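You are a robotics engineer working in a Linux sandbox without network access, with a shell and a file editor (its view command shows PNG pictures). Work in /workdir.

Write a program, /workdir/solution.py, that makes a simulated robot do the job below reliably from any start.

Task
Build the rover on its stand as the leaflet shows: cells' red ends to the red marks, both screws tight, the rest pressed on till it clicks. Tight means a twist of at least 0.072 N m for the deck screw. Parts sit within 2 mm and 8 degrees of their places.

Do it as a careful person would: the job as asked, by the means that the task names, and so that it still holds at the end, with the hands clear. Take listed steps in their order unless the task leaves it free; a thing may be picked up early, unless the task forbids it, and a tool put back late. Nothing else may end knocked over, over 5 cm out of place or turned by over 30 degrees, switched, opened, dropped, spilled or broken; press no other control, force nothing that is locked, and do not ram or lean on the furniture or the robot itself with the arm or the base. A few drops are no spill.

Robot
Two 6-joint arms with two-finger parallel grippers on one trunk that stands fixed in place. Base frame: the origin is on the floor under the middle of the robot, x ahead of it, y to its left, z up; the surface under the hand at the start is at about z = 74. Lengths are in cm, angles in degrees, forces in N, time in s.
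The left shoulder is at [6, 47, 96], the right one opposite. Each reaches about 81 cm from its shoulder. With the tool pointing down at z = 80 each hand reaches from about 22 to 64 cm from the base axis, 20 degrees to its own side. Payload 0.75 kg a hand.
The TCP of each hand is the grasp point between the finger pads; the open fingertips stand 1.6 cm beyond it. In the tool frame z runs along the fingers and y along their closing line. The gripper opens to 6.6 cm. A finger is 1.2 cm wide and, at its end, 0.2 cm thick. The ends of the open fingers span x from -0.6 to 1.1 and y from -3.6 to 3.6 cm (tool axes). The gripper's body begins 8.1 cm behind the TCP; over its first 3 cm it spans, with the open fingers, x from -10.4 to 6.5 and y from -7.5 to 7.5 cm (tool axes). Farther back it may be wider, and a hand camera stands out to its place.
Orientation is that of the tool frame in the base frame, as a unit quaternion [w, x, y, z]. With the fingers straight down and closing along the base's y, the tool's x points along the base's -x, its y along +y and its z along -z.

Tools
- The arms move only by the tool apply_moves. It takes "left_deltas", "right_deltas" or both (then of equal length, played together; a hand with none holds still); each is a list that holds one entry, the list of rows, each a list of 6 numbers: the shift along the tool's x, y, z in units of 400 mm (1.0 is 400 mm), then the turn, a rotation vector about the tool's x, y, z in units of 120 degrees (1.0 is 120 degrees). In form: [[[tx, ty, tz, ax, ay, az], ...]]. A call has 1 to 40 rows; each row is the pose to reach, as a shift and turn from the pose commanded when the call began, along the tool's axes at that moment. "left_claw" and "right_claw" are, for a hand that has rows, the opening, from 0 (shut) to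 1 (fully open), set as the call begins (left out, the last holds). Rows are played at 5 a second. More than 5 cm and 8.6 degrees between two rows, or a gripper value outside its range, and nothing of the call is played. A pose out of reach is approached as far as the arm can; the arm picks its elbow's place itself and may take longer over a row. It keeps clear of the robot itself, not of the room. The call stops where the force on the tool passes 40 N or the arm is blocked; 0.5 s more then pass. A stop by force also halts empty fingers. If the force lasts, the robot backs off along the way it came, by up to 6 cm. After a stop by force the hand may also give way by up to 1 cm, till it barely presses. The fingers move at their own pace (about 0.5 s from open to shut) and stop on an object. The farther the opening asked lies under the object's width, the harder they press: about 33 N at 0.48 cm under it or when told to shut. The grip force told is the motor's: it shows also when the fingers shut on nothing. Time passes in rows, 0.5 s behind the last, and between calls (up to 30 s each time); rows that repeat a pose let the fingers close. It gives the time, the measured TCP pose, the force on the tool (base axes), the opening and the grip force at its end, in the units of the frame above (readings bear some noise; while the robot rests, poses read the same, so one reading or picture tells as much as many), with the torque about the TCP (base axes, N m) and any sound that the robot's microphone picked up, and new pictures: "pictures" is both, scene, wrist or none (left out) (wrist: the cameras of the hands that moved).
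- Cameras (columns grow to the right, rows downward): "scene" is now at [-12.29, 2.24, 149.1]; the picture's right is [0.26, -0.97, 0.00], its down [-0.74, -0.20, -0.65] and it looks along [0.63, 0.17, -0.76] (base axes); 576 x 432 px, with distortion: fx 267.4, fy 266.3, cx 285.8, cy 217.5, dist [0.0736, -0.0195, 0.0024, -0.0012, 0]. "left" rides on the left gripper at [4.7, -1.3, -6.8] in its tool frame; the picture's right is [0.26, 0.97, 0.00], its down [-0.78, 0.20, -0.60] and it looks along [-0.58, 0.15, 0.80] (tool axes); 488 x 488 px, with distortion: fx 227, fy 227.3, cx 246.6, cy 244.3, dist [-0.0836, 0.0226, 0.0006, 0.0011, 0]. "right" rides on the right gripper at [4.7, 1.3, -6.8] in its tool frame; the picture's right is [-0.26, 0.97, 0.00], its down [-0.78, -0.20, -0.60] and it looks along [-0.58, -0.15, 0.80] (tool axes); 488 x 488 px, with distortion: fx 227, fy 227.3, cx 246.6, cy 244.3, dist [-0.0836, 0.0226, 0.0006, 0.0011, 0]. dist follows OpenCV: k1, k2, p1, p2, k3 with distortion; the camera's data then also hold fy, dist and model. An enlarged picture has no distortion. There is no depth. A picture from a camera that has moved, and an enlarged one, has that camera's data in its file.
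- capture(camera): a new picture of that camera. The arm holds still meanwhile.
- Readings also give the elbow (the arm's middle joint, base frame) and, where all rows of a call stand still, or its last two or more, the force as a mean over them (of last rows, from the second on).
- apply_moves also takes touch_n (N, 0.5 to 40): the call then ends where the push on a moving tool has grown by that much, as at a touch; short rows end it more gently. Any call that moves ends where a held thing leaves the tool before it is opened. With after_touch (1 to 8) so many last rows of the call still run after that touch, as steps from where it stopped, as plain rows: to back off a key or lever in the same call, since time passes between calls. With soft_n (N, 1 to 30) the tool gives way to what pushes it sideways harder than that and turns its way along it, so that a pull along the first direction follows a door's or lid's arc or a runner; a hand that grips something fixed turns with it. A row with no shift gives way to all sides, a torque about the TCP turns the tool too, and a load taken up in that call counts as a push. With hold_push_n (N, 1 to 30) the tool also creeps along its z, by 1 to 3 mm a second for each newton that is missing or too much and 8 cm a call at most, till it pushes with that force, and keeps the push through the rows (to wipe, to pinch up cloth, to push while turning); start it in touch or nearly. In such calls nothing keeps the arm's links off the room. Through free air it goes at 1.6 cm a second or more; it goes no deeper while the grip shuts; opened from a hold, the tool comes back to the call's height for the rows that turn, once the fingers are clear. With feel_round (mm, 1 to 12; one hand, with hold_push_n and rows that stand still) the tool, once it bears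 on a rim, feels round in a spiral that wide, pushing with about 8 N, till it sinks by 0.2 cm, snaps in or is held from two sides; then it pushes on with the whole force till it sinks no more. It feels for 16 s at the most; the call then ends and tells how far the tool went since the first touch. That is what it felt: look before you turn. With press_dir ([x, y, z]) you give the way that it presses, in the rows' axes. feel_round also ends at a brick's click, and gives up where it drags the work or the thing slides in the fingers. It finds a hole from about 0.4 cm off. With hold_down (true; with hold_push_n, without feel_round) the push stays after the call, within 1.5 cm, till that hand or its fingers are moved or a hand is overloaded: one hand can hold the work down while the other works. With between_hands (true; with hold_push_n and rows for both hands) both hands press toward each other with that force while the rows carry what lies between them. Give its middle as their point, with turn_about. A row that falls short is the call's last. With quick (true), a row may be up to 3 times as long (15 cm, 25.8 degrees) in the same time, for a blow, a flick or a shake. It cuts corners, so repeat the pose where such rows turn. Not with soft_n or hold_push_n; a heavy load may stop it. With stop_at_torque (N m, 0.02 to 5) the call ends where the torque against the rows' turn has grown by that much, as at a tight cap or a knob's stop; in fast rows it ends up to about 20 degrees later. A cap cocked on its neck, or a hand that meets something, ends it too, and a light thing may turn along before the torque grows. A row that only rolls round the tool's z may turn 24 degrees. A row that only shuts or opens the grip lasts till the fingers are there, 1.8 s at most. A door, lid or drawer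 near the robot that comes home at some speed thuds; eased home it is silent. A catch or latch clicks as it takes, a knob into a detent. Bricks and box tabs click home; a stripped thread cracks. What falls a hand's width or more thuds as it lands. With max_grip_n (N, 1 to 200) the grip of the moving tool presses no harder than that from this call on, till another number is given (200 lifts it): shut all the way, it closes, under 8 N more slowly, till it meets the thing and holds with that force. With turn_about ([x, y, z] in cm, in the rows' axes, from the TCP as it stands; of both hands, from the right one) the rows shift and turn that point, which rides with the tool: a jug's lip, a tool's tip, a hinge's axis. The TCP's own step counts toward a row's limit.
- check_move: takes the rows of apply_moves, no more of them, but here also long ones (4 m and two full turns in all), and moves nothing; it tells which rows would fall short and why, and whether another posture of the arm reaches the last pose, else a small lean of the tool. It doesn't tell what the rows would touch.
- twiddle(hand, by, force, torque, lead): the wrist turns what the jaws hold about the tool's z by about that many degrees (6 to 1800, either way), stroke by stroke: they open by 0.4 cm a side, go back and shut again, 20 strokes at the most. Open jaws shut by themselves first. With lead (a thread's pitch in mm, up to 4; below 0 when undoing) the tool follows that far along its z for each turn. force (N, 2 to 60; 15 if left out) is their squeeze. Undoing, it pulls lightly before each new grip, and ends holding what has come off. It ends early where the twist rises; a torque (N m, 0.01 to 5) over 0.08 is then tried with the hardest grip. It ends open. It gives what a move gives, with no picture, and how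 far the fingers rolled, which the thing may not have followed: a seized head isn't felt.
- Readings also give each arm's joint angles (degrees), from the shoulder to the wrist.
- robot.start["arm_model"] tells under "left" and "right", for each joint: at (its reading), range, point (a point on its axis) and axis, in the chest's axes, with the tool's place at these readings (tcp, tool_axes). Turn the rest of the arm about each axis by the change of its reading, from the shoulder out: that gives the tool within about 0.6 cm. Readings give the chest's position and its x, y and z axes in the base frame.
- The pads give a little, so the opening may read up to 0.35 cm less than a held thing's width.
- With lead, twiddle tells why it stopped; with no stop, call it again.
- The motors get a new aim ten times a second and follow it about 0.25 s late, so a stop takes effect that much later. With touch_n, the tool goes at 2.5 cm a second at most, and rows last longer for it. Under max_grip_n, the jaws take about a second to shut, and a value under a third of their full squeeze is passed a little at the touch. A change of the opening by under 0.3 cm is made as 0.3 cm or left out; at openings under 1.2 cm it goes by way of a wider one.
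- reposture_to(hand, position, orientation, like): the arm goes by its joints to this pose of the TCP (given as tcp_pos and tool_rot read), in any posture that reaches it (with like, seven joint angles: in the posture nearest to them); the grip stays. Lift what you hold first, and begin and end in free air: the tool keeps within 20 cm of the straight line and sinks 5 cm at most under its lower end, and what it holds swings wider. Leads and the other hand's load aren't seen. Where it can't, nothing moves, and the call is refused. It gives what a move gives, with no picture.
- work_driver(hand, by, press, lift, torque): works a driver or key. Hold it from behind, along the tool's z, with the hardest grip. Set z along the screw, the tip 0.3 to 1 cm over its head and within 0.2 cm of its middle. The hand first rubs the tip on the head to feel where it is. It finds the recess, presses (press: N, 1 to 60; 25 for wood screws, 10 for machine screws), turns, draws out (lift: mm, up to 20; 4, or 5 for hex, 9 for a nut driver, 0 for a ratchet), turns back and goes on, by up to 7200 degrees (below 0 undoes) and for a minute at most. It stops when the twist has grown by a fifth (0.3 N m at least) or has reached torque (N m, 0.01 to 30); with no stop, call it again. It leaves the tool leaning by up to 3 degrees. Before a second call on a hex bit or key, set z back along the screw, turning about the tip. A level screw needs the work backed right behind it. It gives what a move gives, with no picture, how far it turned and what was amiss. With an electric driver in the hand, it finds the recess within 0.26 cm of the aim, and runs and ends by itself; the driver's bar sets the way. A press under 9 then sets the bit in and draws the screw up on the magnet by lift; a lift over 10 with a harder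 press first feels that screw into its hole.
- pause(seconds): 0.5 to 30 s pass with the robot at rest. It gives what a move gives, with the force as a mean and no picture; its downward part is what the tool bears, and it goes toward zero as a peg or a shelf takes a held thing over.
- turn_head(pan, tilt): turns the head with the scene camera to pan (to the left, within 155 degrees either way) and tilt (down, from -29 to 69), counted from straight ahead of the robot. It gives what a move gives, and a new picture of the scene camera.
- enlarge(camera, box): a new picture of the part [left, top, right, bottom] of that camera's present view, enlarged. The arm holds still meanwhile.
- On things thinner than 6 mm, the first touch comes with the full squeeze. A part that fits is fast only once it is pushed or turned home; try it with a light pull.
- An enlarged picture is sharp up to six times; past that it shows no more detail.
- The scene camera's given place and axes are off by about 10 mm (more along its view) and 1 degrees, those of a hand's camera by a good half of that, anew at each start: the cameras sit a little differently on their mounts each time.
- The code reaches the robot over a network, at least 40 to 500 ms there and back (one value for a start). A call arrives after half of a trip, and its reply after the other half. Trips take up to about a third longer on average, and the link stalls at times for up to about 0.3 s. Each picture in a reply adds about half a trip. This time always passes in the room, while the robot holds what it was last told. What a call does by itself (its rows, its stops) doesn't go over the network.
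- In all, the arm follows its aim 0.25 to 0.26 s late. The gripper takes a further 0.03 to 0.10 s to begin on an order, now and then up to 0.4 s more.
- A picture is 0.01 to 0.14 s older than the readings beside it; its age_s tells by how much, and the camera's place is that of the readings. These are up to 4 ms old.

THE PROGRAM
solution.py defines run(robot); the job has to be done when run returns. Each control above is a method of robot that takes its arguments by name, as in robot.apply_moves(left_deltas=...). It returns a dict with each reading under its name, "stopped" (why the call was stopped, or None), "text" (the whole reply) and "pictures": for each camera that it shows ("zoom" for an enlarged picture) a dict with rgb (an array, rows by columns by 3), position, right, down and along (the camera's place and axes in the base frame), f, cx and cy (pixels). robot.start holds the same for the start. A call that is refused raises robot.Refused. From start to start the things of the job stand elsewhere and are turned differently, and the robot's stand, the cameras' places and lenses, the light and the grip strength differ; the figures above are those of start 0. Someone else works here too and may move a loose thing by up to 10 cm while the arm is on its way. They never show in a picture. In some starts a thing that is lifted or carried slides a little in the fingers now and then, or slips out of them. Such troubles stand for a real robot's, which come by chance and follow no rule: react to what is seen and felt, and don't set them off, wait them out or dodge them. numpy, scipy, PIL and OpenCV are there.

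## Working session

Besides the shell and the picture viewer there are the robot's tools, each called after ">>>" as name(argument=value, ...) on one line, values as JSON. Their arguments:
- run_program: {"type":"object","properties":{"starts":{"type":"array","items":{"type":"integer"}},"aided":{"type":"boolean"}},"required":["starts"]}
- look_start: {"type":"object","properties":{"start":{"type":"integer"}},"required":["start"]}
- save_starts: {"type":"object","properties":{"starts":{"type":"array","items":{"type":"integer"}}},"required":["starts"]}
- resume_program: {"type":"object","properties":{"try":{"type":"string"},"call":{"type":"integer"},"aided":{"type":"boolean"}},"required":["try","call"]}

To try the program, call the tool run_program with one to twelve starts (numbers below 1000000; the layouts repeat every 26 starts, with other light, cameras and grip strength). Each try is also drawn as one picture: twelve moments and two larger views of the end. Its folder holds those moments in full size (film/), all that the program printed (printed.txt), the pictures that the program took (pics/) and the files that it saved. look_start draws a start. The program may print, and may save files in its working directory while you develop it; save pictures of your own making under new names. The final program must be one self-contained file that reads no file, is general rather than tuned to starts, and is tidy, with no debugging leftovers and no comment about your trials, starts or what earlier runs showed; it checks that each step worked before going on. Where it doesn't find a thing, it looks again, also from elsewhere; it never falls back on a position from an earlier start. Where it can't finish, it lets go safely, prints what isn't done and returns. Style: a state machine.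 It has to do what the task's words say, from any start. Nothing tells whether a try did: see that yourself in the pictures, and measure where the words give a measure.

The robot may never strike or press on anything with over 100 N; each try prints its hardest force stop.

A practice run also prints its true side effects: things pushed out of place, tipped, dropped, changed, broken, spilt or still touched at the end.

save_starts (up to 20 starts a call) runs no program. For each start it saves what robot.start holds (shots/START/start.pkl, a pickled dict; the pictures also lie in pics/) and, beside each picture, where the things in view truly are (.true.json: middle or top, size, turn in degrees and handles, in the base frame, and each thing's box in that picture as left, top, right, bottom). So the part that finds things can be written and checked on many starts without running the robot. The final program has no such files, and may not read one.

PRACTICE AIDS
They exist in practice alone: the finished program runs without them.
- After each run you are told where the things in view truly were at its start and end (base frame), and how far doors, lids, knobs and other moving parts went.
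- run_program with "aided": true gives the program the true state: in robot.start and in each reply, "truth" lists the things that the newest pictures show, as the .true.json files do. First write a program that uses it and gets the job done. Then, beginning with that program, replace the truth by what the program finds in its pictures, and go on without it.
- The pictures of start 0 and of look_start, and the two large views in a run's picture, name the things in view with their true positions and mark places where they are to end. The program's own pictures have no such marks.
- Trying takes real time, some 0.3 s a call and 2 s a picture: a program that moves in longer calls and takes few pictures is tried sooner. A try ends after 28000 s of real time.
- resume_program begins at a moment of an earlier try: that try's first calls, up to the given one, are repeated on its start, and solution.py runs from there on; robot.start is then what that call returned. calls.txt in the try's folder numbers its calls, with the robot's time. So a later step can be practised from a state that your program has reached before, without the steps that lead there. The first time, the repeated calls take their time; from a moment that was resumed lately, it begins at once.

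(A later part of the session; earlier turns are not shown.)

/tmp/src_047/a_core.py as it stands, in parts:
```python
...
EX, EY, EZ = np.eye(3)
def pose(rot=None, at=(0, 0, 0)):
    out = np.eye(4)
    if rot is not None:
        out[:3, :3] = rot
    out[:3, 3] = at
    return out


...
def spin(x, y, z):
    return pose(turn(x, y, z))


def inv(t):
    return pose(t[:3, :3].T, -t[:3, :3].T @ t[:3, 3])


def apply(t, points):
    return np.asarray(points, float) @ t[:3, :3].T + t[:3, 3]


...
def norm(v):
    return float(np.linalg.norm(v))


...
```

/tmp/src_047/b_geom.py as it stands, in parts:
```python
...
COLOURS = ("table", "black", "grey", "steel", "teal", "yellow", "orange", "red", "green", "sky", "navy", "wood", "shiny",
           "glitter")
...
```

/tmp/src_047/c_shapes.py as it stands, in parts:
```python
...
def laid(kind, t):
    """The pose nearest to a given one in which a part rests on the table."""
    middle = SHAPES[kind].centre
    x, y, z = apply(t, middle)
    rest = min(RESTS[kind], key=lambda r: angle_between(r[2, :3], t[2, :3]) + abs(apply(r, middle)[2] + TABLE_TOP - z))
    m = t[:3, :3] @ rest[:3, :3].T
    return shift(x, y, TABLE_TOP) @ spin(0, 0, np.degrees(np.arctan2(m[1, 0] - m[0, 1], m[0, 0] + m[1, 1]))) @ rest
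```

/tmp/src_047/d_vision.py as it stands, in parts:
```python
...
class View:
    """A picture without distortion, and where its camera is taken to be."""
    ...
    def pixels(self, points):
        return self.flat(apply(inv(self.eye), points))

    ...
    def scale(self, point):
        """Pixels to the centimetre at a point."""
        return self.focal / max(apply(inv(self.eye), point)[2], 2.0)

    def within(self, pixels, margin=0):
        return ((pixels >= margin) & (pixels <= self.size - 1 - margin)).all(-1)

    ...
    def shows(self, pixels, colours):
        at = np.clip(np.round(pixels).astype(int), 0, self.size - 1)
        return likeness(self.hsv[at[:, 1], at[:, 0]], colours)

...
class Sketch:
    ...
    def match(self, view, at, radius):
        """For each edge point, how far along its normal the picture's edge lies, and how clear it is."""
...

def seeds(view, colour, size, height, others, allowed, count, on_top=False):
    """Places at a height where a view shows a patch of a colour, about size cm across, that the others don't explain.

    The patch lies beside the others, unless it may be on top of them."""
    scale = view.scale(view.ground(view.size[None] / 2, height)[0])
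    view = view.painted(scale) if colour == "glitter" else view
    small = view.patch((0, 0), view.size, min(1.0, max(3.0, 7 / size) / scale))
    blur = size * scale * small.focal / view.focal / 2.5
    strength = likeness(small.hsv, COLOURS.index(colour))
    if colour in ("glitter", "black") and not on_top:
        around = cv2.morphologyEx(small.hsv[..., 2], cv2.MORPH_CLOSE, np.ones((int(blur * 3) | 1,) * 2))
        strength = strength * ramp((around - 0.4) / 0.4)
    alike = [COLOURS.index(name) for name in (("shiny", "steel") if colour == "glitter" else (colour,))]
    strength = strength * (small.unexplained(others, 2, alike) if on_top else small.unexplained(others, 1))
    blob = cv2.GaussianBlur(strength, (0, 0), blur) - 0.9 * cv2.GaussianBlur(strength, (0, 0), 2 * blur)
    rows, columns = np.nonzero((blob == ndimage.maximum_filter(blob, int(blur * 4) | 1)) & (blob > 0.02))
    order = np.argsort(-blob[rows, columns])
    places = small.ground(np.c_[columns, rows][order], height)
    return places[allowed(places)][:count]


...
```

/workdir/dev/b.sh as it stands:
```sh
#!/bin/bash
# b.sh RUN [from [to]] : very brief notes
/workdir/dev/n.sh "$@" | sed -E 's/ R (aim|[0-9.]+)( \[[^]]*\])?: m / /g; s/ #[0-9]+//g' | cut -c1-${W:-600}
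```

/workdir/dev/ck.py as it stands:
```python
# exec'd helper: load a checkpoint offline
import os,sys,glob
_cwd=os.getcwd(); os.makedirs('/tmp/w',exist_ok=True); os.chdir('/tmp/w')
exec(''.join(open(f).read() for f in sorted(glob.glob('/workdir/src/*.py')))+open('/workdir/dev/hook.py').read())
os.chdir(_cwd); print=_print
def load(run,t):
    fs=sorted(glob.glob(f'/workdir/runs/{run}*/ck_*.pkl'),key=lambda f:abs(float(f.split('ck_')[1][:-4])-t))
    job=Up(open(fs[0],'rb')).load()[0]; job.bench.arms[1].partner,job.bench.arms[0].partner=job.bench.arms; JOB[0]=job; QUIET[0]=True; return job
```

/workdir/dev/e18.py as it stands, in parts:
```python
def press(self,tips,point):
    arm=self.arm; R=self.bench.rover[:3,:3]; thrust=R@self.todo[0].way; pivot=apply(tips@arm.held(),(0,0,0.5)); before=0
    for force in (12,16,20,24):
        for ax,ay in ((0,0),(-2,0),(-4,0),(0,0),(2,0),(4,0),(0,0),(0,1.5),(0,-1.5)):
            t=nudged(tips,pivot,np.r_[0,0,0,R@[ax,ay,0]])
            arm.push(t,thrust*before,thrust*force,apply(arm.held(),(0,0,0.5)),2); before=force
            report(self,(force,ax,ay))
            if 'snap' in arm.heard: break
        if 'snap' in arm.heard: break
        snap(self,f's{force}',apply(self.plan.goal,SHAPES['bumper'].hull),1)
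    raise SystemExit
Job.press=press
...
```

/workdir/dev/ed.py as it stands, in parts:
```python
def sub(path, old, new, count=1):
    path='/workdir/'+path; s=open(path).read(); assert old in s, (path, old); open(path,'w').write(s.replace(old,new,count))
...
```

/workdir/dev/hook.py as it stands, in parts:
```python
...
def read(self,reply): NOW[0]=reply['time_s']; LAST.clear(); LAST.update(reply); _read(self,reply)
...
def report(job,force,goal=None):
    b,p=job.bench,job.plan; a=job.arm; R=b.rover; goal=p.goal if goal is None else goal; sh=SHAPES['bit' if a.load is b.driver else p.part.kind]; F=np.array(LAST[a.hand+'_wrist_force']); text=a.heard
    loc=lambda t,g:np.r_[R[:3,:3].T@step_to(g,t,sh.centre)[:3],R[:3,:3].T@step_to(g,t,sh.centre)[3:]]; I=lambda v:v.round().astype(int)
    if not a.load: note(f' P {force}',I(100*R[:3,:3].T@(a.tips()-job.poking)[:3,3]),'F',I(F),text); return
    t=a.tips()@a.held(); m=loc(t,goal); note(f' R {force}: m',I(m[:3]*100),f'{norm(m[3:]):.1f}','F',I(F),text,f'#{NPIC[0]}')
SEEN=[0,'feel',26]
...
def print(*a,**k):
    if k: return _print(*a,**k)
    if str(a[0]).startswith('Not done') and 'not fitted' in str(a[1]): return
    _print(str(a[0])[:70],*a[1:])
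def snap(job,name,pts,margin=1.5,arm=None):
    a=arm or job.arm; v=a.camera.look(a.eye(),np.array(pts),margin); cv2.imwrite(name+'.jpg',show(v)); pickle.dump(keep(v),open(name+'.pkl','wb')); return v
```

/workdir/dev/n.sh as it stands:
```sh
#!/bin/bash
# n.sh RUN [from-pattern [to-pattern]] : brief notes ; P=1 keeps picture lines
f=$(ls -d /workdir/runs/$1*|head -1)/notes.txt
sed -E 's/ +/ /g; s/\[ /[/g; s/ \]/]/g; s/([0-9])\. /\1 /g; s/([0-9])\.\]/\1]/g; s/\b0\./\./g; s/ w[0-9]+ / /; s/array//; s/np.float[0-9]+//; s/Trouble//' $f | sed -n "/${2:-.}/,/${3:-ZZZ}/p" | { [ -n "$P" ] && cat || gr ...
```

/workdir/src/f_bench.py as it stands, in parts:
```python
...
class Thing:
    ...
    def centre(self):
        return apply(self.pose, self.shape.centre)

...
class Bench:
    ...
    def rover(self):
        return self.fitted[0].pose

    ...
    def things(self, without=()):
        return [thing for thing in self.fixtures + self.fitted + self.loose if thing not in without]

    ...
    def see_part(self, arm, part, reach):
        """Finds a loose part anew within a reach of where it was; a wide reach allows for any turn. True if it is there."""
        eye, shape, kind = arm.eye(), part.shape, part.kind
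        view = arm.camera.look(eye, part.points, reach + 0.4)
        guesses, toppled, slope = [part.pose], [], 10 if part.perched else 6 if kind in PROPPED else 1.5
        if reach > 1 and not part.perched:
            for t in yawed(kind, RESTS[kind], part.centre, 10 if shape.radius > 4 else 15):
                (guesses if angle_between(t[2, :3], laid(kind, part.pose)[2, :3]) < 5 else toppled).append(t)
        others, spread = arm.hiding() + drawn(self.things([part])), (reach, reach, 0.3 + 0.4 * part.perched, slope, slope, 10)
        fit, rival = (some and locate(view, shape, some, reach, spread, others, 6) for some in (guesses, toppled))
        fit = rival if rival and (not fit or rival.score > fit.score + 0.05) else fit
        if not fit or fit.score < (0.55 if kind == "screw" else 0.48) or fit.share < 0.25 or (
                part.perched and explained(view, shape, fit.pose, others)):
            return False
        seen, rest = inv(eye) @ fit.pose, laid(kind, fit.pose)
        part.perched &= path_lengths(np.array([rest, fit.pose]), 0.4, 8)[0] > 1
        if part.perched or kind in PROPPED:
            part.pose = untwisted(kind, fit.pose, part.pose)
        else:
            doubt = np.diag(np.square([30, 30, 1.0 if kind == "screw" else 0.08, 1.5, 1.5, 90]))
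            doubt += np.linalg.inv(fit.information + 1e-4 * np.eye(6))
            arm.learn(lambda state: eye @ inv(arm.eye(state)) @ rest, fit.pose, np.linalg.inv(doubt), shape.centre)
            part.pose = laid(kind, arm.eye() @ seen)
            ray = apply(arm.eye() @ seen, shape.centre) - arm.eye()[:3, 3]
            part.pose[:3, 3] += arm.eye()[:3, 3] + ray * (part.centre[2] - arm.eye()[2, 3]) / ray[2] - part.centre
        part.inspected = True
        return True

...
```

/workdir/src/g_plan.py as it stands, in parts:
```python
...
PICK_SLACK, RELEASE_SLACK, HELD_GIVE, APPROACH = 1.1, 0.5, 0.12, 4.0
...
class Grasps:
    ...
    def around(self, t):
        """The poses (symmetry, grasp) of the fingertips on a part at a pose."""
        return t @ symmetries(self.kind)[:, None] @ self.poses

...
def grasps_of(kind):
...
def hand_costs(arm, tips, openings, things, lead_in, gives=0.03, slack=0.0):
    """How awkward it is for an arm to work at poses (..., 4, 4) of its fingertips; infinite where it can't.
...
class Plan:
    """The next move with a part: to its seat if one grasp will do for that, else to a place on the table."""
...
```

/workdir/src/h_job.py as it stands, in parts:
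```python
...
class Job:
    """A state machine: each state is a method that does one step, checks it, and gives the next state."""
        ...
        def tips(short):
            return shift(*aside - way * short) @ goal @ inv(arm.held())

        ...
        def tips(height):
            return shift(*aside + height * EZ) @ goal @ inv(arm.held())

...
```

```bash
cd /workdir && W=1600 dev/b.sh 048_start11 | grep -i "bumper" | head -8
```

```text
pick t1019 bumper left cost 1.6 bumper tilt 10>10 w2.28 at [54 28 75];insert t1041 bumper; hold 19 [4.23 -1.14 .04] 14; [2 -3 126] .3; [0 -4 57] .2; [2 -1 9] .2; check ((.88), ([-.01, .01, .03, .43, -.36, .14]));
poke t1075 bumper; hold 19 [3.97 -.86 .32] 40; P 8 [-8 -5 -29] ; P 13 [-8 -3 -50] ; P 16 [-9 -1 -52] ; P 16 [-8 -2 -52] ; P 20 [-6 -1 -54] ; P 20 [-8 -5 -53] ; P 20.0 [-8 -5 -53] ; !! ('the bumper has not clicked');CK523;
pick t1170 bumper right cost 2.0 bumper tilt 10>10 w2.28 at [40 5 78];insert t1200 bumper; hold 19 [-4.27 -1.28 .1] 14; [4 0 124] .2; [3 0 92] .1; R stir0.07: m [-1 -4 82] .3; R stir0.13: m [3 -4 53] .7; [1 5 54] .2; [-2 -1 5] .5; check ((.76), ([-.01, .18, .09, 9.05, 2.22, -.17]));
poke t1250 bumper; hold 19 [4.02 -.99 .32] 40; P 8 [4 1 -1] ; P 13 [2 -1 -25] ; P 16 [6 0 -40] ; !! ('the bumper has not clicked');CK595;
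pick t1334 bumper right cost 2.4 bumper tilt 49>50 w2.28 at [40 5 78];insert t1363 bumper; !! ('the rover sits askew on its stand');reseat t1366 bumper; drag [.1 -.1 -.04] [.69 .07 0] [1 .02 0] [-4.29 -1.14 .11] [.06 -.31 .08 -2.49 -.03 .34]; drag [.34 -.04 -.17] [.69 .07 0] [1 .02 0] [-4.29 -1.14 .11] [.06 -.31 .08 -2.49 -.03 .34]; drag [.4 -.06 -.18] [.69 .07 0] [1 .02 0] [-4.29 -1.14 .11] [.06 -.31 .08 -2.49 -.03 .34];insert t1405 bumper; hold 19 [-4.35 -.8 0] 0; [5 0 114] .4; [1 0 56] .2; [-1 4 10] .4; check ((.85), ([.01, .03, .14, .48, -.33, .08]));
poke t1443 bumper; hold 19 [3.97 -.86 .32] 40; P 8 [-4 -5 -29] ; P 13 [-4 0 -50] ; P 16 [-2 1 -52] ; !! ('the bumper has not clicked');CK684;
pick t1525 bumper left cost 3.5 bumper tilt 40>40 w2.28 at [40 5 78];insert t1544 bumper; !! ('the rover sits askew on its stand');reseat t1546 bumper; drag [.01 -.02 -.13] [.44 -.07 0] [1 -.09 0] [4.31 -.89 .16] [-.04 -.09 .14 -2.19 .21 0]; drag [.04 -.03 -.11] [.44 -.07 0] [1 -.09 0] [4.31 -.89 .16] [-.04 -.09 .14 -2.19 .21 0]; !! ('the rover sits askew on its stand');reseat t1586 bumper; drag [.15 -.04 -.23] [.44 .05 0] [.98 .17 0] [3.96 -.96 .52] [-.02 -.09 .14 -2.15 -.37 -.11]; drag [.25 -.02 -.21] [.44 .05 0] [.98 .17 0] [3.96 -.96 .52] [-.02 -.09 .14 -2.15 -.37 -.11];insert t1623 bumper; hold 19 [4.35 -.8 0] 14; [-2 1 121] .2; [-1 2 39] .4; [0 1 8] .2; check ((.91), ([.01, 0 , .09, .08, .16, .23]));
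poke t1642 bumper; hold 19 [4.35 -.8 0] 50; P 8 [4 -9 -5] ; P 13 [2 -10 -5] ; P 16 [2 -9 -6] ; P 16 [2 -4 -19] ; P 20 [2 -4 -19] ; P 20 [-3 -5 -31] ; P 20.0 [0 -3 -31] ; P 20.0 [-3 -6 -41] ; P 20.0 [0 -3 -42] ; P 20.0 [-6 -6 -51] ;CK784;
```

```bash
cd /workdir && sed -n '/^def bumper_solids/,/^$/p;/^def chassis_solids/,/^$/p' src/c_shapes.py | cut -c1-200; for r in 047_start4 047_start5 047_start6 047_start7 048_start10; do W=700 dev/b.sh $r | grep "bumper" | grep -v "^pick.*wNone" | tail -2 | sed -E 's/^pick t[0-9]+ bumper //'; done
```

```text
def chassis_solids():
    side = frame((3.6, 3.975), 0.957, 3.165, 0.305, 0.745, "teal") + peg(0.295, (0, 0.9), "teal", (4.2, -6.4))
    for x, y in itertools.product((2.17, 5.03), (1.42, 2.98)):
        side += box((x - 0.165, x + 0.165), (y - 0.1, y + 0.1), (0, 0.58), "teal")
    out = prism(rounded(5.39, 7.49, 0.15) + [0, 0.29], (-0.3, 0), "teal") + mirrored(side, 0)
    for sign, y in ((-1, -1.0), (1, -4.1)):
        out += frame((0, y), 3.343, 0.946, 0.256, 0.795, "black")
        out += box((sign * 3.7, sign * 5.2), (y - 0.7, y + 0.7), (0, 0.01), "red")
    for x, y in SCREW_HOLES:
        out += mirrored(box((x - 0.545, x + 0.545), (y - 0.545, y + 0.545), (0, 3.2), "teal"), 0)
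        out += spot(0.422, 3.2, "yellow", (x, y)) + spot(0.228, 3.203, "black", (x, y))
        out += peg(0.25, (3.2, 4.0), "teal", (-x, y))
    return out

def bumper_solids():
    block = box((3.5, 4.9), (-1.1, 0.7), (0, 1.25), "black", 0.04) + spot(0.32, 1.25, "black", (4.2, 0))
    return box((-5.37, 5.37), (-1.585, -0.96), (0, 1.6), "black", 0.15) + mirrored(block, 0)

left cost 2.3 bumper tilt 0>0 w2.28 at [60 52 75];insert t843 bumper; hold 19 [3.97 -.73 .32] 40; [2 3 128] .2; [1 -1 60] .3; [-2 4 8] .3; check ((.71), ([.04, .19, .26, 11.78, -2.96, .53]));
poke t882 bumper; hold 15 [4.1 .35 .43] 60; P 8 [2 2 7] ; P 13 [-1 1 4] ; > 412 heard: snap; P 16 [-4 2 -4] snap;CK418;
left cost 6.8 bumper tilt 40>40 w2.28 at [57 -0 75];insert t684 bumper; hold 19 [4.35 -.8 0] 0; [0 -3 141] .3; [3 -7 78] .3; R stir0.07: m [-6 -2 35] .4; [0 -3 57] .4; [-7 -4 22] .3; check ((.91), ([-.03, -.01, .13, .53, .15, .07]));
poke t723 bumper; hold 19 [-4.35 -.8 0] 60; P 8 [-15 4 11] ; P 13 [-13 5 5] ; > 405 heard: snap; P 16 [-10 4 0] snap;CK411;
left cost 2.0 bumper tilt 10>10 w2.28 at [48 48 75];insert t970 bumper; hold 19 [3.97 -.86 .32] 40; [-2 1 125] .1; [0 1 81] .1; R stir0.07: m [-4 0 74] .1; [-6 2 14] .1; check ((.72), ([-.09, -.1 , .22, -3.94, 1.36, .21]));
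poke t1018 bumper; hold 19 [3.97 -.86 .32] 40; P 8 [-5 0 17] ; P 13 [-6 0 12] ; > 434 heard: snap; P 16 [-7 1 4] snap;CK440;
left cost 6.9 bumper tilt 10>10 w2.28 at [61 39 75];insert t942 bumper; hold 19 [3.97 -.86 .32] 40; [-2 -3 125] .1; [0 0 53] .1; [-2 -3 7] .1; check ((.82), ([-.01, .07, -.04, 1.18, .65, -.2]));
poke t979 bumper; hold 19 [3.97 -.86 .32] 40; P 8 [0 -3 9] ; P 13 [-1 0 0] ; > 436 heard: snap; P 16 [2 -1 -4] snap;CK442;
left cost 1.6 bumper tilt 10>10 w2.28 at [48 32 75];insert t744 bumper; hold 19 [4.23 -1.14 .04] 14; [16 15 144] .3; [19 18 89] .6; R stir0.07: m [-2 -2 63] .2; [1 2 55] .2; [0 2 8] .0; check ((.85), ([-.02, .15, .11, .69, .26, .08]));
poke t789 bumper; hold 19 [3.97 -.86 .32] 40; P 8 [2 1 10] ; P 13 [2 2 9] ; > 387 heard: snap; P 16 [2 -3 -4] snap;CK393;
```

```bash
cd /workdir && sed -n '/^insert t642/,/^pick t785/p' runs/048_start8/notes.txt | cut -c1-130; sed -n '/^poke t1075/,/^pick t1170/p' runs/048_start11/notes.txt | cut -c1-130; grep -m2 -o "gripper_force[^ ]* [0-9.]*" runs/048_start8/calls.txt
```

```text
insert t642 w365 bumper
   #110 built 0.78 sh0.30 [ 0.03  0.07  0.05  0.   -0.2   0.05] n7 r0.8 0.3s
  hold 19 [ 3.97 -0.86  0.32] 40
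   #111 built 0.79 sh0.93 [-0.02  0.01 -0.01 -0.    0.16  0.82] n7 r0.7 0.4s
   #112 built 0.67 sh0.10 [ 0.02  0.03 -0.09 -0.16  0.16  0.16] n7 r0.7 0.3s
   #113 built 0.68 sh0.10 [ 0.02  0.01 -0.11 -0.1   0.23  0.08] n25 r0.7 0.8s
 R aim [0 0 0]: m [  2   3 123] 0.1 F [ 0 -1  3]  #113
 R 0.5: m [ 4  6 79] 0.6 F [0 0 6]  #113
 R stir0.07: m [-6 -2 50] 0.3 F [0 1 3]  #113
 R 0.5: m [-2  0 53] 0.3 F [ 10 -10  -5]  #113
 R 0: m [-7 -4  3] 0.4 F [-1  2  5]  #113
check t674 w385 bumper
   #114 built 0.56 sh0.16 [-0.01 -0.03 -0.    0.02  0.02 -0.25] n7 r0.7 0.3s
   #115 built 0.59 sh0.16 [-0.01 -0.02 -0.01  0.03 -0.03 -0.18] n25 r0.7 0.7s
   #116 bumper 0.77 sh0.62 [  0.05  -0.02   0.17   0.24 -11.77  -0.21] n1 r0.7 0.1s
  check (np.float64(0.77), array([ 0.02,  0.21,  0.28, 11.78,  0.11, -0.21]))
poke t674 w387 bumper
  hold 19 [ 3.97 -0.86  0.32] 40
   #117 built 0.78 sh0.89 [ 0.05 -0.02  0.01  0.01  0.05 -0.21] n7 r0.7 0.3s
   #118 built 0.76 sh0.39 [-0.02  0.   -0.01 -0.   -0.18 -0.14] n7 r0.7 0.3s
 P 8 [ -6   2 -25] F [-1  0  9] 
 P 13 [ -6   0 -46] F [-3  3 16] 
 P 16 [ -7   2 -47] F [-7  8 18] 
 P 16 [ -8   0 -50] F [ 2 -6 24] 
 P 20 [ -6   0 -52] F [ 0 -4 26] 
 P 20 [ -8  -2 -52] F [-3  0 27] 
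 P 19.99999999999999 [ -8   0 -53] F [ 0 -6 28] 
 P 19.99999999999999 [ -8   1 -50] F [ 4 -9 28] 
 P 19.99999999999998 [ -7   2 -52] F [  4 -10  28] 
 P 19.99999999999998 [-11   4 -52] F [-1 -1 25] 
  !! Trouble('the bumper has not clicked')
recover t772 w440 bumper
CK call 393
choose t784 w444 bumper
   #119 bumper 0.93 sh0.67 [  0.14   0.05   0.08   0.96 -10.31  -0.47] n1 r2.5 0.1s
pick t785 w447 bumper right cost 2.1 direct True bumper tilt 15>10 w2.28 at [42.  3. 78.]
poke t1075 w542 bumper
  hold 19 [ 3.97 -0.86  0.32] 40
   #148 built 0.79 sh0.77 [-0.04 -0.02 -0.    0.04  0.09 -0.12] n7 r0.7 0.4s
   #149 built 0.68 sh0.44 [-0.02  0.02  0.01  0.07  0.1   0.1 ] n7 r0.7 0.3s
 P 8 [ -8  -5 -29] F [-4  4 11] 
 P 13 [ -8  -3 -50] F [ 3 -6 17] 
 P 16 [ -9  -1 -52] F [-4  5 19] 
 P 16 [ -8  -2 -52] F [ 2 -6 22] 
 P 20 [ -6  -1 -54] F [-4  2 23] 
 P 20 [ -8  -5 -53] F [-4  1 24] 
 P 20.0 [ -8  -5 -53] F [-4  2 24] 
  !! Trouble('the bumper has not clicked')
recover t1152 w582 bumper
CK call 523
choose t1168 w587 bumper
   #150 bumper 0.90 sh0.89 [ 0.08  0.05  0.08  0.2  -0.51 -0.11] n1 r2.5 0.1s
pick t1170 w589 bumper right cost 2.0 direct True bumper tilt 10>10 w2.28 at [40.  5. 78.]
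```

```bash
cd /workdir && W=300 dev/b.sh 048_start9 | head -9; cat > dev/t45.py <<'EOF'
exec(open('/workdir/dev/ck.py').read())
j=load('048_start9',1612); b=j.bench; seat=j.todo[0]; part=[p for p in b.loose if p.kind=='motor'][0]
print(b.rover[:3,3],[(t.kind,apply(inv(b.rover),t.centre).round(1).tolist()) for t in b.things() if norm(t.centre-b.rover[:3,3])<16])
g=grasps_of('motor'); tips=g.around(b.rover@seat.goal); lead=b.rover[:3,:3]@seat.way*(seat.stroke+1.5)
for a in b.arms:
    print(a.hand,'free',np.sort(hand_costs(a,tips,g.widths+RELEASE_SLACK,(),lead).ravel())[:3])
    for t in b.things([part]):
        c=hand_costs(a,tips,g.widths+RELEASE_SLACK,[t],lead,g.gives,RELEASE_SLACK).min()
        if c>1.5: print('  ',t.kind,t.centre.round(1),c)
EOF
python3 dev/t45.py
```

```text
survey t0 motor;calibrate t11 motor;CK93;
hunt t166 motor;CK119;
pick t198 motor left cost 12.0 direct False bumper tilt 39>39 wNone at [60 1 75]; touch .06; off [-.03 .12 0];CK142;
pick t269 motor right cost 8.4 motor tilt 30>30 w1.87 at [51 -6 75];insert t312 motor; hold 11 [-4.12 -3.4 .33] 50; [0 -2 116] .2; [8 3 38] .3; [12 -2 -8] .3; check ((.57), ([-.02, .02, -.06, -.53, .21, -.04]));CK177;
pick t364 motor left cost .2 motor tilt 10>10 w1.87 at [42 14 75]; !! ('the motor is not where it was');CK181;
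hunt t383 motor;CK187;
pick t389 motor left cost 1.4 direct False motor tilt 9>9 wNone at [47 10 75];CK201;
pick t428 motor left cost .6 direct False motor tilt 0>0 wNone at [55 44 75];CK216;
pick t462 motor left cost .6 direct False motor tilt 0>0 wNone at [49 37 75];CK230;
[45.73  3.41 76.8 ] [('stand', [0.0, 0.4, -1.4]), ('lump', [-12.0, 9.4, -2.2]), ('chassis', [0.0, 0.3, 1.8]), ('motor', [4.3, 4.0, 1.1]), ('wheel', [-11.7, 9.0, 0.1]), ('cell', [-15.6, 2.5, -1.9]), ('clip', [1.8, -12.9, -2.2])]
left free [0.01 0.01 0.01]
right free [inf inf inf]
   platform [-8.9 -0.5 79.1] inf
   turret [ 4.9 46.7 89.6] inf
   turret [  3.8 -48.   90. ] inf
   stand [46.1  3.4 75.4] inf
   leaflet [77.1  8.5 87.4] inf
   holder [ 46.7 -29.6  77. ] inf
   driver [ 46.1 -29.7  85.2] inf
   lump [ 39.6 -28.7  74.6] inf
   lump [41.9 26.5 74.6] inf
   lump [55.3 15.3 74.6] inf
   lump [59.4 -9.7 74.6] inf
   lump [48.1 59.4 76.5] inf
   chassis [46.   3.4 78.6] inf
   motor [49.7 -0.9 77.9] inf
   deck [ 47.7 -19.2  76.2] inf
   wheel [54.8 15.  76.9] inf
   wheel [59.5 -9.6 76.6] inf
   cell [48.4 19.  74.9] inf
   cell [54.9 25.5 74.9] inf
   controller [68.7 38.1 74.7] inf
   sonar [32.7 13.  74.7] inf
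   shield [39.5 37.8 74.9] inf
   clip [32.9  1.7 74.6] inf
   clip [ 34.1 -22.3  74.6] inf
   red dome [ 36.2 -10.8  74.6] inf
   green dome [ 30.1 -27.   74.6] inf
   antenna [32.2 21.9 74.8] inf
   screw [ 61.2 -26.5  74.4] inf
   screw [ 34.4 -31.6  74.4] inf
   bumper [34.5 45.1 74.8] inf
```

```bash
cd /workdir && cat > dev/t45.py <<'EOF'
exec(open('/workdir/dev/ck.py').read())
j=load('048_start9',1612); b=j.bench; seat=j.todo[0]; part=[p for p in b.loose if p.kind=='motor'][0]
print(part.pose.round(2),part.perched,len(j.shunned),[(p.kind,p.centre.round()) for p in b.loose if p.kind=='motor'],seat.pose.round(2),len(j.todo))
t0=time.time(); p=Plan(b,part,seat,False,j.shunned); print(p.cost,time.time()-t0,p.picks.costs.min(1),p.stops[0].costs.min(1),(p.picks.costs+p.stops[0].costs).min(1))
t0=time.time(); p=Plan(b,part,seat,True,j.shunned); print(p.cost,time.time()-t0)
EOF
python3 dev/t45.py
```

```text
[[-0.73 -0.69  0.   55.03]
 [ 0.69 -0.73  0.   43.  ]
 [ 0.    0.    1.   75.12]
 [ 0.    0.    0.    1.  ]] False 1 [('motor', array([55., 43., 75.]))] [[-1.    0.    0.   -3.6 ]
 [ 0.    1.    0.    3.98]
 [-0.    0.   -1.    1.12]
 [ 0.    0.    0.    1.  ]] 17
inf 0.12455391883850098 [ 0. inf] [0.53  inf] [inf inf]
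inf 1.5213704109191895
```

```bash
cd /workdir && sed -n '/^pick t364/,/^pick t428/p' runs/048_start9/notes.txt | cut -c1-130; grep -n "motor" src/c_shapes.py | cut -c1-220
```

```text
pick t364 w209 motor left cost 0.2 direct True motor tilt 10>10 w1.87 at [42. 14. 75.]
   #92 motor -0.07 sh1.00 [-0.73  0.45  0.02 -0.02 -0.04 -3.89] n1 r0.8 0.1s
  !! Trouble('the motor is not where it was')
recover t379 w213 motor
CK call 181
choose t380 w213 motor
   #93 motor 0.25 sh1.00 [  -0.79   -3.51   -0.06   -4.42    0.72 -177.93] n25 r2.5 0.3s
   #94 motor 0.30 sh1.00 [ -0.77  -2.96   0.11  68.08 -70.94  63.88] n48 r2.5 0.8s
hunt t383 w216 motor
   #95 motor 0.79 sh1.00 [ -1.42  -0.41  -0.1   -0.61   0.63 -94.1 ] n72 r2.9 0.3s
   #96 motor 0.76 sh1.00 [-0.1  -0.05 -0.26  0.75  2.35 -0.39] n25 r2.5 0.3s
   #97 motor 0.71 sh1.00 [  0.01   1.33  -0.24  -1.36   2.37 -94.45] n48 r2.5 0.3s
CK call 187
choose t389 w219 motor
pick t389 w232 motor left cost 1.4 direct False motor tilt 9>9 wNone at [47. 10. 75.]
   #98 motor 0.78 sh0.97 [ 0.03 -0.01 -0.01  0.07  0.2   0.24] n1 r0.8 0.1s
   #99 motor 0.78 sh1.00 [-0.01  0.    0.    0.02  0.13  0.04] n1 r0.8 0.1s
set_down t412 w238 motor
   #100 motor 0.79 sh1.00 [-0.04 -0.05  0.01  0.09 -0.61  1.06] n25 r1.5 0.2s
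   #101 motor 0.82 sh1.00 [ 0.11 -1.43  0.01 -0.24 -0.35 96.39] n48 r1.5 0.2s
CK call 201
choose t428 w245 motor
pick t428 w249 motor left cost 0.6 direct False motor tilt 0>0 wNone at [55. 44. 75.]
5:# Each part's frame is parallel to it when the part is fitted (the left motor, wheel and cell are turned).
31:def motor_solids():
158:SOLIDS = {"chassis": chassis_solids(), "motor": motor_solids(), "clip": clip_solids(), "cell": cell_solids(),
183:LOOKS = {"motor": ("yellow", [-EZ, EZ], [-EX]), "clip": ("orange", [EY], [-EZ, EZ, EX]), "cell": ("sky", [-EZ], []),
196:KIT = {"deck": 1, "wheel": 2, "motor": 2, "cell": 2, "controller": 1, "sonar": 1, "shield": 1, "clip": 2, "red dome": 1,
```

```bash
cd /workdir && sed -n 31,42p src/c_shapes.py | cut -c1-200; sed -n 172,195p src/c_shapes.py | cut -c1-200; sed -n '/^def search/,/^def [a-z]/p' src/d_vision.py | cut -c1-170; grep -h "#.* motor" runs/048_start9/notes.txt | head -12 | cut -c1-100; python3 dev/o.py 048_start9 380 3 95-100
```

```text
def motor_solids():
    def can(radius, flat, ys, colour):
        a = np.linspace(-1, 1, 7) * np.arcsin(flat / radius)
        return solid([(radius * np.sin(k), y, s * radius * np.cos(k)) for y in ys for k in a for s in (1, -1)], colour, 30)

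    return (box((-0.935, 0.935), (-0.635, 3.08), (-1.125, 1.125), "yellow", 0.155)
            + can(1.12, 0.91, (-2.74, -0.635), "shiny") + can(1.02, 0.75, (-3.08, -2.74), "black")
            + moved(shift(0, 1.975, 0) @ TO_X, peg(0.27, (0.935, 2.32), "table", (0, 0))))


def clip_solids():
    leg = solid([(x, s * y, z) for x in (1.29, 1.7) for s in (1, -1) for y, z in ((0.5, 0), (0.6, 0.2), (0.6, 2.28))],

def resting(kind, down, raised=0.0):
    """The pose of a part that lies on the face nearest to a direction, with its centre over the origin."""
    shape = SHAPES[kind]
    faces = ConvexHull(shape.points).equations
    face = faces[(faces[:, :3] @ unit(down)).argmax()]
    t = pose(Rotation.align_vectors([-EZ], [face[:3]])[0].as_matrix())
    return shift(*-apply(t, shape.centre)[:2], raised - face[3]) @ t


# For each kind of part: the colour to look for, and how it can lie. First come the ways in which the kit is laid out.
LOOKS = {"motor": ("yellow", [-EZ, EZ], [-EX]), "clip": ("orange", [EY], [-EZ, EZ, EX]), "cell": ("sky", [-EZ], []),
         "bumper": ("black", [-EZ], [(0, 0.2, 1), -EY, EY]), "deck": ("grey", [-EZ], []),
         "screw": ("glitter", [(0, 1, -0.2)], [EZ, -EZ]), "controller": ("navy", [-EZ], [EZ, EX, -EX]),
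         "shield": ("green", [-EZ], [EZ, EX]), "sonar": ("navy", [(0, -1, -0.08)], [-EZ, (0, 1, 0.15)]),
         "red dome": ("red", [EY], [-EZ]), "green dome": ("green", [EY], [-EZ]), "antenna": ("black", [EY], [-EZ]),
         "wheel": ("black", [-EZ], [EX, (-1, 0, -0.25)])}
TABLE_RESTS = {kind: [(resting(kind, down), 0.0 if k < len(usual) else 0.5) for k, down in enumerate(usual + rare)]
               for kind, (_, usual, rare) in LOOKS.items()}
PROPPED = {"wheel": [resting("wheel", -EZ, 0.4)], "deck": [resting("deck", -EZ, 1.2)]}
USUAL_RESTS = {kind: [t for t, risk in rests if not risk] + PROPPED.get(kind, []) for kind, rests in TABLE_RESTS.items()}
RESTS = {kind: USUAL_RESTS[kind] + [t for t, risk in rests if risk] for kind, rests in TABLE_RESTS.items()}
RESTS["holder"], RESTS["driver"], PROPPED["driver"] = [np.eye(4)], [IN_HOLDER], [IN_HOLDER]
ROUND = {"cell": EX, "wheel": EX, "screw": EZ, "antenna": EZ, "red dome": EZ, "green dome": EZ}  # about these axes
def search(view, kind, rests, others, allowed, count):
    """Yields fits of a part that lies on the table where the view shows its colour."""
    shape = SHAPES[kind]
    height = TABLE_TOP + apply(rests[0], shape.centre)[2]
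    slope = 6 if kind == "deck" else 2
    for place in seeds(view, LOOKS[kind][0], patch_size(shape), height, others, allowed, count):
        fit = locate(view, shape, yawed(kind, rests, place, 10 if shape.radius > 4 else 15), 0.3 + 0.7 * shape.radius,
                     (3, 3, 0.3, slope, slope, 10), others)
        if fit and fit.share > 0.3:
            yield fit


def lumps(view, others, allowed):
   #16 motor 0.78 sh1.00 [ 0.03  0.01 -0.2   0.06 -0.55 -0.08] n25 r2.5 0.3s
   #17 motor 0.72 sh1.00 [ -0.12  -1.37  -0.22   0.76  -0.46 -96.23] n48 r2.5 0.5s
   #44 motor 0.76 sh1.00 [ 0.05 -0.04 -0.02 -0.24  0.52  0.34] n25 r2.5 0.1s
   #45 motor 0.71 sh1.00 [ -0.03   1.34   0.05  -0.87   0.85 -88.35] n48 r2.5 0.1s
   #82 motor 0.81 sh1.00 [-0.02 -0.02 -0.09 -0.28  0.17  0.12] n1 r0.8 0.1s
   #83 motor 0.83 sh1.00 [-0.01  0.01 -0.03 -0.26  0.52  0.15] n1 r0.8 0.1s
   #84 motor 0.79 sh0.84 [ 0.07  0.01 -0.01 -0.31  0.65  0.04] n7 r0.9 0.3s
   #85 motor 0.77 sh0.81 [ 0.   -0.    0.01 -0.78 -0.11  0.08] n7 r0.9 0.4s
   #86 motor 0.77 sh0.81 [ 0.   -0.    0.01 -0.77 -0.09  0.08] n25 r0.9 0.9s
   #91 motor 0.57 sh0.84 [ 0.02  0.02 -0.06  0.21  0.53 -0.04] n1 r0.7 0.0s
   #92 motor -0.07 sh1.00 [-0.73  0.45  0.02 -0.02 -0.04 -3.89] n1 r0.8 0.1s
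   #93 motor 0.25 sh1.00 [  -0.79   -3.51   -0.06   -4.42    0.72 -177.93] n25 r2.5 0.3s
```

View /workdir/v/a.png

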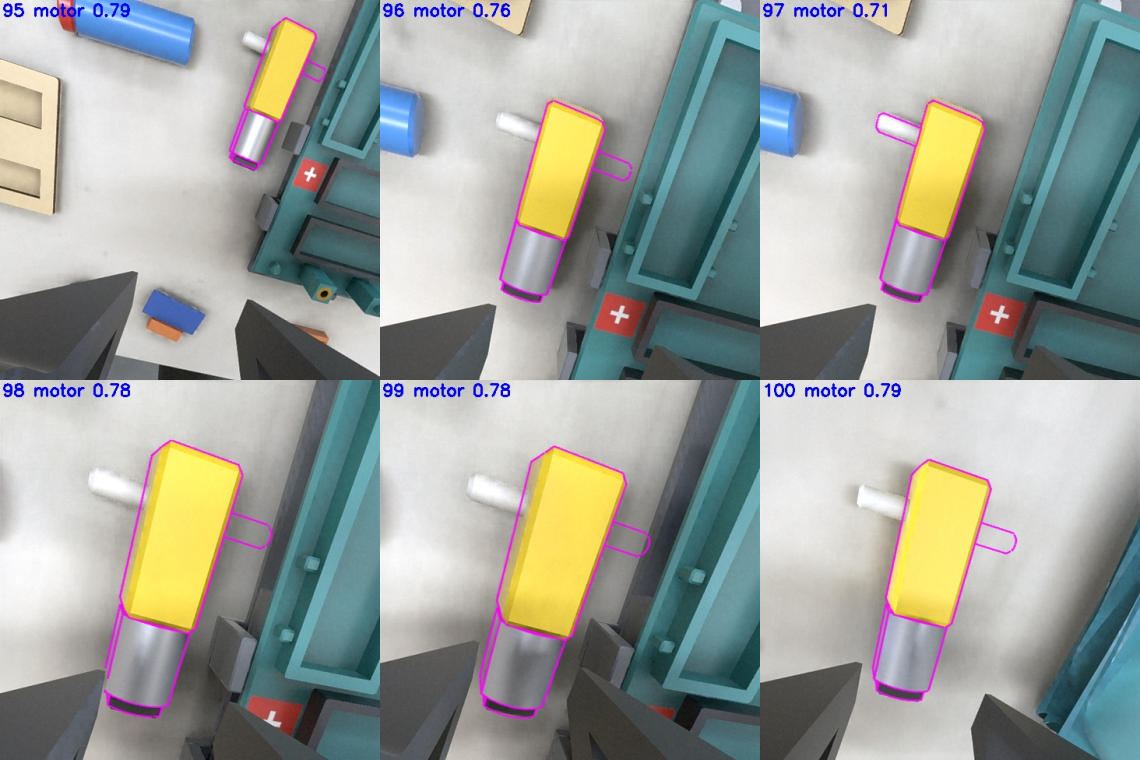

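```bash
cd /workdir && awk '/^def refine/,/^def seeds/' src/d_vision.py | cut -c1-190 | head -90; ls runs/*/o/*.pkl | wc -l
```

```text
def refine(view, shape, t, expected, prior, radii, edges):
    """Draws a pose onto the picture's edges; the prior is the information about the expected pose."""
    for radius in radii:
        sketch = Sketch(view, shape, t, edges)
        if len(sketch.at) < 10 or not len(sketch.spots):
            return None
        for _ in range(4):
            centre, points = apply(t, shape.centre), apply(t, sketch.points)
            offset, clear = sketch.match(view, view.pixels(points), radius)
            slopes = np.einsum("nk,nkj->nj", sketch.normal, pixel_rates(view, points, centre))
            pull, step = prior @ step_to(t, expected, shape.centre), np.zeros(6)
            for width in (radius, radius / 1.5, radius / 2, radius / 2):
                weight = clear / (1 + ((offset - slopes @ step) / width) ** 2) ** 2 * 3 / radius
                information = slopes.T @ (slopes * weight[:, None])
                step = np.linalg.solve(information + prior, slopes.T @ (weight * offset) + pull)
            t = nudged(t, centre, step)
            if np.std(slopes @ step) < 0.06:
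                break
    counts = np.where(sketch.inner == sketch.outer, 0.4, 1.0)
    on_edges = np.average(np.sqrt(clear) * np.exp(-((offset - slopes @ step) / 1.2) ** 2), weights=counts)
    in_colour = sketch.weights @ view.shows(sketch.spots, sketch.colours)
    rim = (sketch.outer < 0) & (sketch.behind < 0) & (sketch.inner != SHINY)
    beyond = (sketch.at + (2 + 0.2 * view.scale(centre)) * sketch.normal)[rim]
    spill = view.shows(beyond, sketch.inner[rim]).sum() / (rim.sum() + 10)
    away = step_to(t, expected, shape.centre)
    return Fit(t, np.sqrt(on_edges * in_colour) - 0.5 * spill, on_edges, 0.006 * away @ prior @ away, information / 10, sketch.share)


def locate(view, shape, guesses, reach, spread, others=(), tries=3, sampled=False):
    """The best fit of a shape within a reach (cm) of some guessed poses, or None.

    The spread is the uncertainty of a guess: six deviations, or their covariance.
    Sampled guesses are only points to start from: the first is the one that is expected."""
    spread = np.diag(np.square(spread)) if np.ndim(spread) == 1 else spread
    prior, centre = np.linalg.inv(spread), apply(guesses[0], shape.centre)
    scale = view.scale(centre)
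    corners = np.vstack([view.pixels(apply(t, shape.points[::3])) for t in guesses])
    low, high = corners.min(0) - (reach + 0.3) * scale - 6, corners.max(0) + (reach + 0.3) * scale + 6
    finest = min(1.0, max(45.0, 90 / shape.radius) / scale)
    shrink = min(finest, max(7.0, 22 / shape.radius, 7 / reach) / scale)
    sizes = np.geomspace(shrink, finest, int(np.log2(finest / shrink) + 1.8))
    if view.patch(low, high, shrink) is None:
        return None
    if glitters := GLITTER in shape.colours:
        finest = min(finest, 60 / scale)
        fine = view.patch(low, high, finest).painted(scale * finest)
        levels = [fine.patch((0, 0), fine.size, size) for size in (min(shrink / finest, 1), 1)]
    else:
        levels = [view.patch(low, high, size) for size in sizes]
    coarse = levels[0]
    coarse.cover(others)
    radius = int(np.ceil(reach * scale * shrink))
    windows = sliding_window_view(coarse.layers(radius), (2 * radius + 1,) * 2, axis=(1, 2))
    edges = int(np.clip(12 * len(shape.planes), 100, 500))
    slides = [Sketch(coarse, shape, t, edges // 2).slide(windows) for t in guesses]
    fits = []
    for k in np.argsort([-score for score, _ in slides])[:tries]:
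        if slides[k][0] < max(0.25, 0.8 * max(score for score, _ in slides)):
            break
        centre = apply(guesses[k], shape.centre)
        slopes = pixel_rates(coarse, centre[None], centre)[0]
        t = nudged(guesses[k], centre, spread @ slopes.T @ np.linalg.solve(slopes @ spread @ slopes.T, slides[k][1]))
        expected = guesses[0] if sampled else guesses[k]
        fits.append((refine(coarse, shape, t, expected, prior, (3, 1.5), edges), expected))
    for guess in guesses[:tries // 2] if sampled else ():
        fits.append((refine(coarse, shape, guess, guesses[0], prior, (2, 1.5), edges), guesses[0]))
    for level in levels[1:]:
        level.cover(others)
        best = max((fit.score for fit, _ in fits if fit), default=0)
        fits = [(refine(level, shape, fit.pose, expected, prior, (3, 1.5), 2 * edges), expected)
                for fit, expected in fits if fit and fit.score > best - 0.1 - 0.2 * glitters]
    if glitters and scale > 25:
        plain = view.patch(low, high, finest)
        plain.cover(others)
        fits = [(screw_fit(plain, levels[1], nudged(fit.pose, fit.pose[:3, 3], step), expected, prior), expected)
                for fit, expected in fits if fit for step in SCREW_STEPS]
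    return max((fit for fit, _ in fits if fit), key=lambda fit: fit.score, default=None)


def screw_fit(plain, painted, t, expected, prior):
    """Draws a screw's pose onto the edges of a close view; it should also match the patch that glitters there."""
    scale = plain.scale(t[:3, 3])
    fit = refine(plain, SHAPES["plain screw"], t, expected, prior, (0.1 * scale, 3, 2), 200)
    if fit:
        sketch = Sketch(plain, SHAPES["screw"], fit.pose)
        beyond = (sketch.at + 0.3 * scale * sketch.normal)[sketch.outer < 0]
        spill = painted.shows(beyond, GLITTER).sum() / (len(beyond) + 10)
        fit.score = np.sqrt(fit.on_edges * sketch.weights @ painted.shows(sketch.spots, GLITTER)) - spill - fit.surprise
    return fit

10711
```

```bash
cd /workdir && cat > dev/t46.py <<'EOF'
exec(open('/workdir/dev/ck.py').read())
import subprocess
items=[]
for d in sorted(glob.glob('/workdir/runs/*/notes.txt')):
    for l in open(d):
        m=re.match(r' *#(\d+) motor ([0-9.]+)',l)
        if m and float(m.group(2))>.55:
            f=os.path.dirname(d)+f'/o/{int(m.group(1)):04d}.pkl'
            if os.path.exists(f):
                r=pickle.load(open(f,'rb'))
                if r['pose'][2,3]<75.9 and abs(r['pose'][2,2])>.98 and r['reach']>.75 and len(r['guesses'])!=7 and r['shape']=='motor' and np.ndim(r['spread'])==1 and len(r['guesses'])<40: items.append((f,r))
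print(len(items)); pickle.dump(items,open('/tmp/motors.pkl','wb'))
EOF
python3 dev/t46.py; cat > dev/t47.py <<'EOF'
exec(open('/workdir/dev/ck.py').read())
items=pickle.load(open('/tmp/motors.pkl','rb'))
def shaft_sign(view,t):
    """How clearly a view shows a motor's shaft where a pose has it, or None if that place is hidden."""
    eye=apply(inv(t),view.eye[:3,3])
    xs=np.linspace(max(1.2,1.1+1.125*(0.935-eye[0])/abs(eye[2])),2.2,9)
    at=view.pixels(apply(t,np.array(list(itertools.product(xs,1.975+np.linspace(-1,1,41),[0])))))
    if xs[0]>1.9 or not view.within(at).all(): return np.nan
    patch=cv2.remap(view.smooth,np.float32(at).reshape(9,41,2),None,cv2.INTER_LINEAR)
    slope=abs(np.gradient(ndimage.gaussian_filter1d(np.median(patch.mean(2),0),1)))
    pale=view.shows(at.reshape(9,41,2)[:,18:23].reshape(-1,2),COLOURS.index('table')).mean()
    return pale*(np.sqrt(slope[11:19].max()*slope[22:30].max())-np.sqrt(slope[:9].mean()*slope[32:].mean()))*100
out=[]
for f,r in items:
    v=View(cv2.imdecode(r['jpg'],1).astype(np.float32)/255*1.5,r['focal'],r['centre'],r['eye']); t=r['pose']
    a,b=shaft_sign(v,t),shaft_sign(v,t@spin(0,180,0)); out.append((a,b))
out=np.array(out); pickle.dump(out,open('/tmp/mo.pkl','wb'))
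print('hidden',np.isnan(out).sum(0)); ok=~np.isnan(out).any(1); hi,lo=out[ok].max(1),out[ok].min(1)
print('hi',np.percentile(hi,[0,1,5,25,50,75]),'lo',np.percentile(lo,[50,75,95,99,100]),'diff',np.percentile(hi-lo,[0,1,5,25,50]))
for (f,r),(a,b) in zip(items,out):
    if not a>b+.25 and 'start9' not in f: print(f[14:],round(a,2),round(b,2),round(v.scale(r['pose'][:3,3])))
print([(round(a,1),round(b,1)) for (f,r),(a,b) in zip(items,out) if '048_start9' in f][:16])
EOF
python3 dev/t47.py | sed 's/np.float[0-9]*//g' | tail -40
```

```text
274
hidden [0 1]
hi [0.   0.18 1.9  3.32 4.32 5.14] lo [0.08 0.27 0.76 1.91 2.64] diff [0.   0.17 1.53 3.01 4.2 ]
021_start0/o/0051.pkl -0.01 0.17 273
021_start1/o/0041.pkl 0.03 3.58 273
021_start1/o/0042.pkl 0.05 3.05 273
021_start1/o/0047.pkl 0.21 5.51 273
034_start0/o/0054.pkl -0.04 0.2 273
034_start1/o/0051.pkl 0.09 6.45 273
034_start1/o/0052.pkl 0.33 6.59 273
038_start0/o/0038.pkl 0.02 0.21 273
041_start2/o/0065.pkl -0.02 5.09 273
041_start2/o/0066.pkl 0.07 6.22 273
041_start2/o/0068.pkl 0.05 4.09 273
041_start2/o/0069.pkl -0.14 4.63 273
047_start4/o/0063.pkl -0.09 0.19 273
047_start6/o/0069.pkl 0.04 0.16 273
047_start7/o/0016.pkl 0.0 -0.0 273
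047_start7/o/0063.pkl 0.01 0.3 273
048_start10/o/0061.pkl 0.04 0.18 273
048_start11/o/0041.pkl 4.72 nan 273
[((3.8), (0.1)), ((4.7), (0.7)), ((5.7), (0.8)), ((5.4), (0.8)), ((0.2), (4.2)), ((-0.1), (4.4)), ((-0.0), (4.1)), ((-0.1), (3.4)), ((0.2), (3.3)), ((0.2), (2.1)), ((0.2), (4.3)), ((0.6), (2.4)), ((0.0), (2.6)), ((0.2), (1.8)), ((0.2), (2.0)), ((0.0), (2.3))]
```

```bash
cd /workdir && cat > /tmp/p3.py <<'EOF'
exec(open('/workdir/dev/ed.py').read())
sub('src/d_vision.py','def seeds(','''def shaft_sign(view, t):
    """How clearly a view shows the white shaft of a motor where a pose has it: about 0 if not at all, over 2 if well."""
    eye = apply(inv(t), view.eye[:3, 3])
    xs = np.linspace(max(1.2, 1.1 + 1.125 * (0.935 - eye[0]) / abs(eye[2])), 2.2, 9)
    at = view.pixels(apply(t, np.array(list(itertools.product(xs, 1.975 + np.linspace(-1, 1, 41), [0])))))
    if xs[0] > 1.9 or not view.within(at).all():
        return 0.8
    at = np.float32(at).reshape(9, 41, 2)
    profile = np.median(cv2.remap(view.smooth, at, None, cv2.INTER_LINEAR).mean(2), 0)
    slope = 100 * abs(np.gradient(ndimage.gaussian_filter1d(profile, 1)))
    pale = view.shows(at[:, 18:23].reshape(-1, 2), COLOURS.index("table")).mean()
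    return pale * (np.sqrt(slope[11:19].max() * slope[22:30].max()) - np.sqrt(slope[:9].mean() * slope[32:].mean()))


def seeds(''')
sub('src/f_bench.py','''        seen, rest = inv(eye) @ fit.pose, laid(kind, fit.pose)
''','''        mirror = fit.pose @ spin(0, 180, 0)
        if kind == "motor" and abs(mirror[2, 2]) > 0.7 and shaft_sign(view, mirror) > shaft_sign(view, fit.pose) + 1:
            fit.pose = mirror
            if reach <= 1:
                part.pose, part.inspected = mirror, False
                return False
        seen, rest = inv(eye) @ fit.pose, laid(kind, fit.pose)
''')
sub('src/c_shapes.py','"motor": ("yellow", [-EZ, EZ], [-EX])','"motor": ("yellow", [-EZ, EZ], [-EX, EY])')
sub('dev/hook.py',"'F',I(F),text); return","'F',I(F),'g',a.opening,LAST[a.hand+'_gripper_force'],text); return")
sub('dev/hook.py',"f'{norm(m[3:]):.1f}','F',I(F),text,","f'{norm(m[3:]):.1f}','F',I(F),'g',a.opening,LAST[a.hand+'_gripper_force'],text,")
sub('dev/n.sh','s/ F \\[[^]]*\\]//','s/ F \\[[^]]*\\]( g [0-9.]+ [0-9.]+)?//')
EOF
python3 /tmp/p3.py; python3 dev/t45.py | tail -2; cat > dev/e21.py <<'EOF'
_press=Job.press
def press(self,seat,tips,point,play=np.inf):
    if seat.span:
        report(self,'gripped'); snap(self,'grip%d'%CALLS[0],[tips[:3,3]],3)
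    r=_press(self,seat,tips,point,play)
    if seat.span: snap(self,'after%d'%CALLS[0],[tips[:3,3]],3); raise SystemExit
    return r
Job.press=press
EOF
sed -i 's/raise SystemExit/STOP.append(1)/' dev/e21.py; cat >> dev/e21.py <<'EOF'
STOP=[]
_poke=Job.poke
def poke(self):
    try: _poke(self)
    except Trouble: pass
Job.poke=poke
EOF
dev/mk.sh hook e21; grep -B3 "^pick t612" runs/048_start8/notes.txt | cut -c1-80
```

```text
inf 0.1425187587738037 [ 0. inf] [0.53  inf] [inf inf]
21.473576962892825 6.940516233444214
3066 solution.py
  check (np.float64(0.96), array([-0.04, -0.03, -0.11,  1.4 ,  0.04, -0.07]))
CK call 301
choose t612 w353 bumper
pick t612 w353 bumper left cost 2.3 direct True bumper tilt 0>0 w2.28 at [57. 32
```

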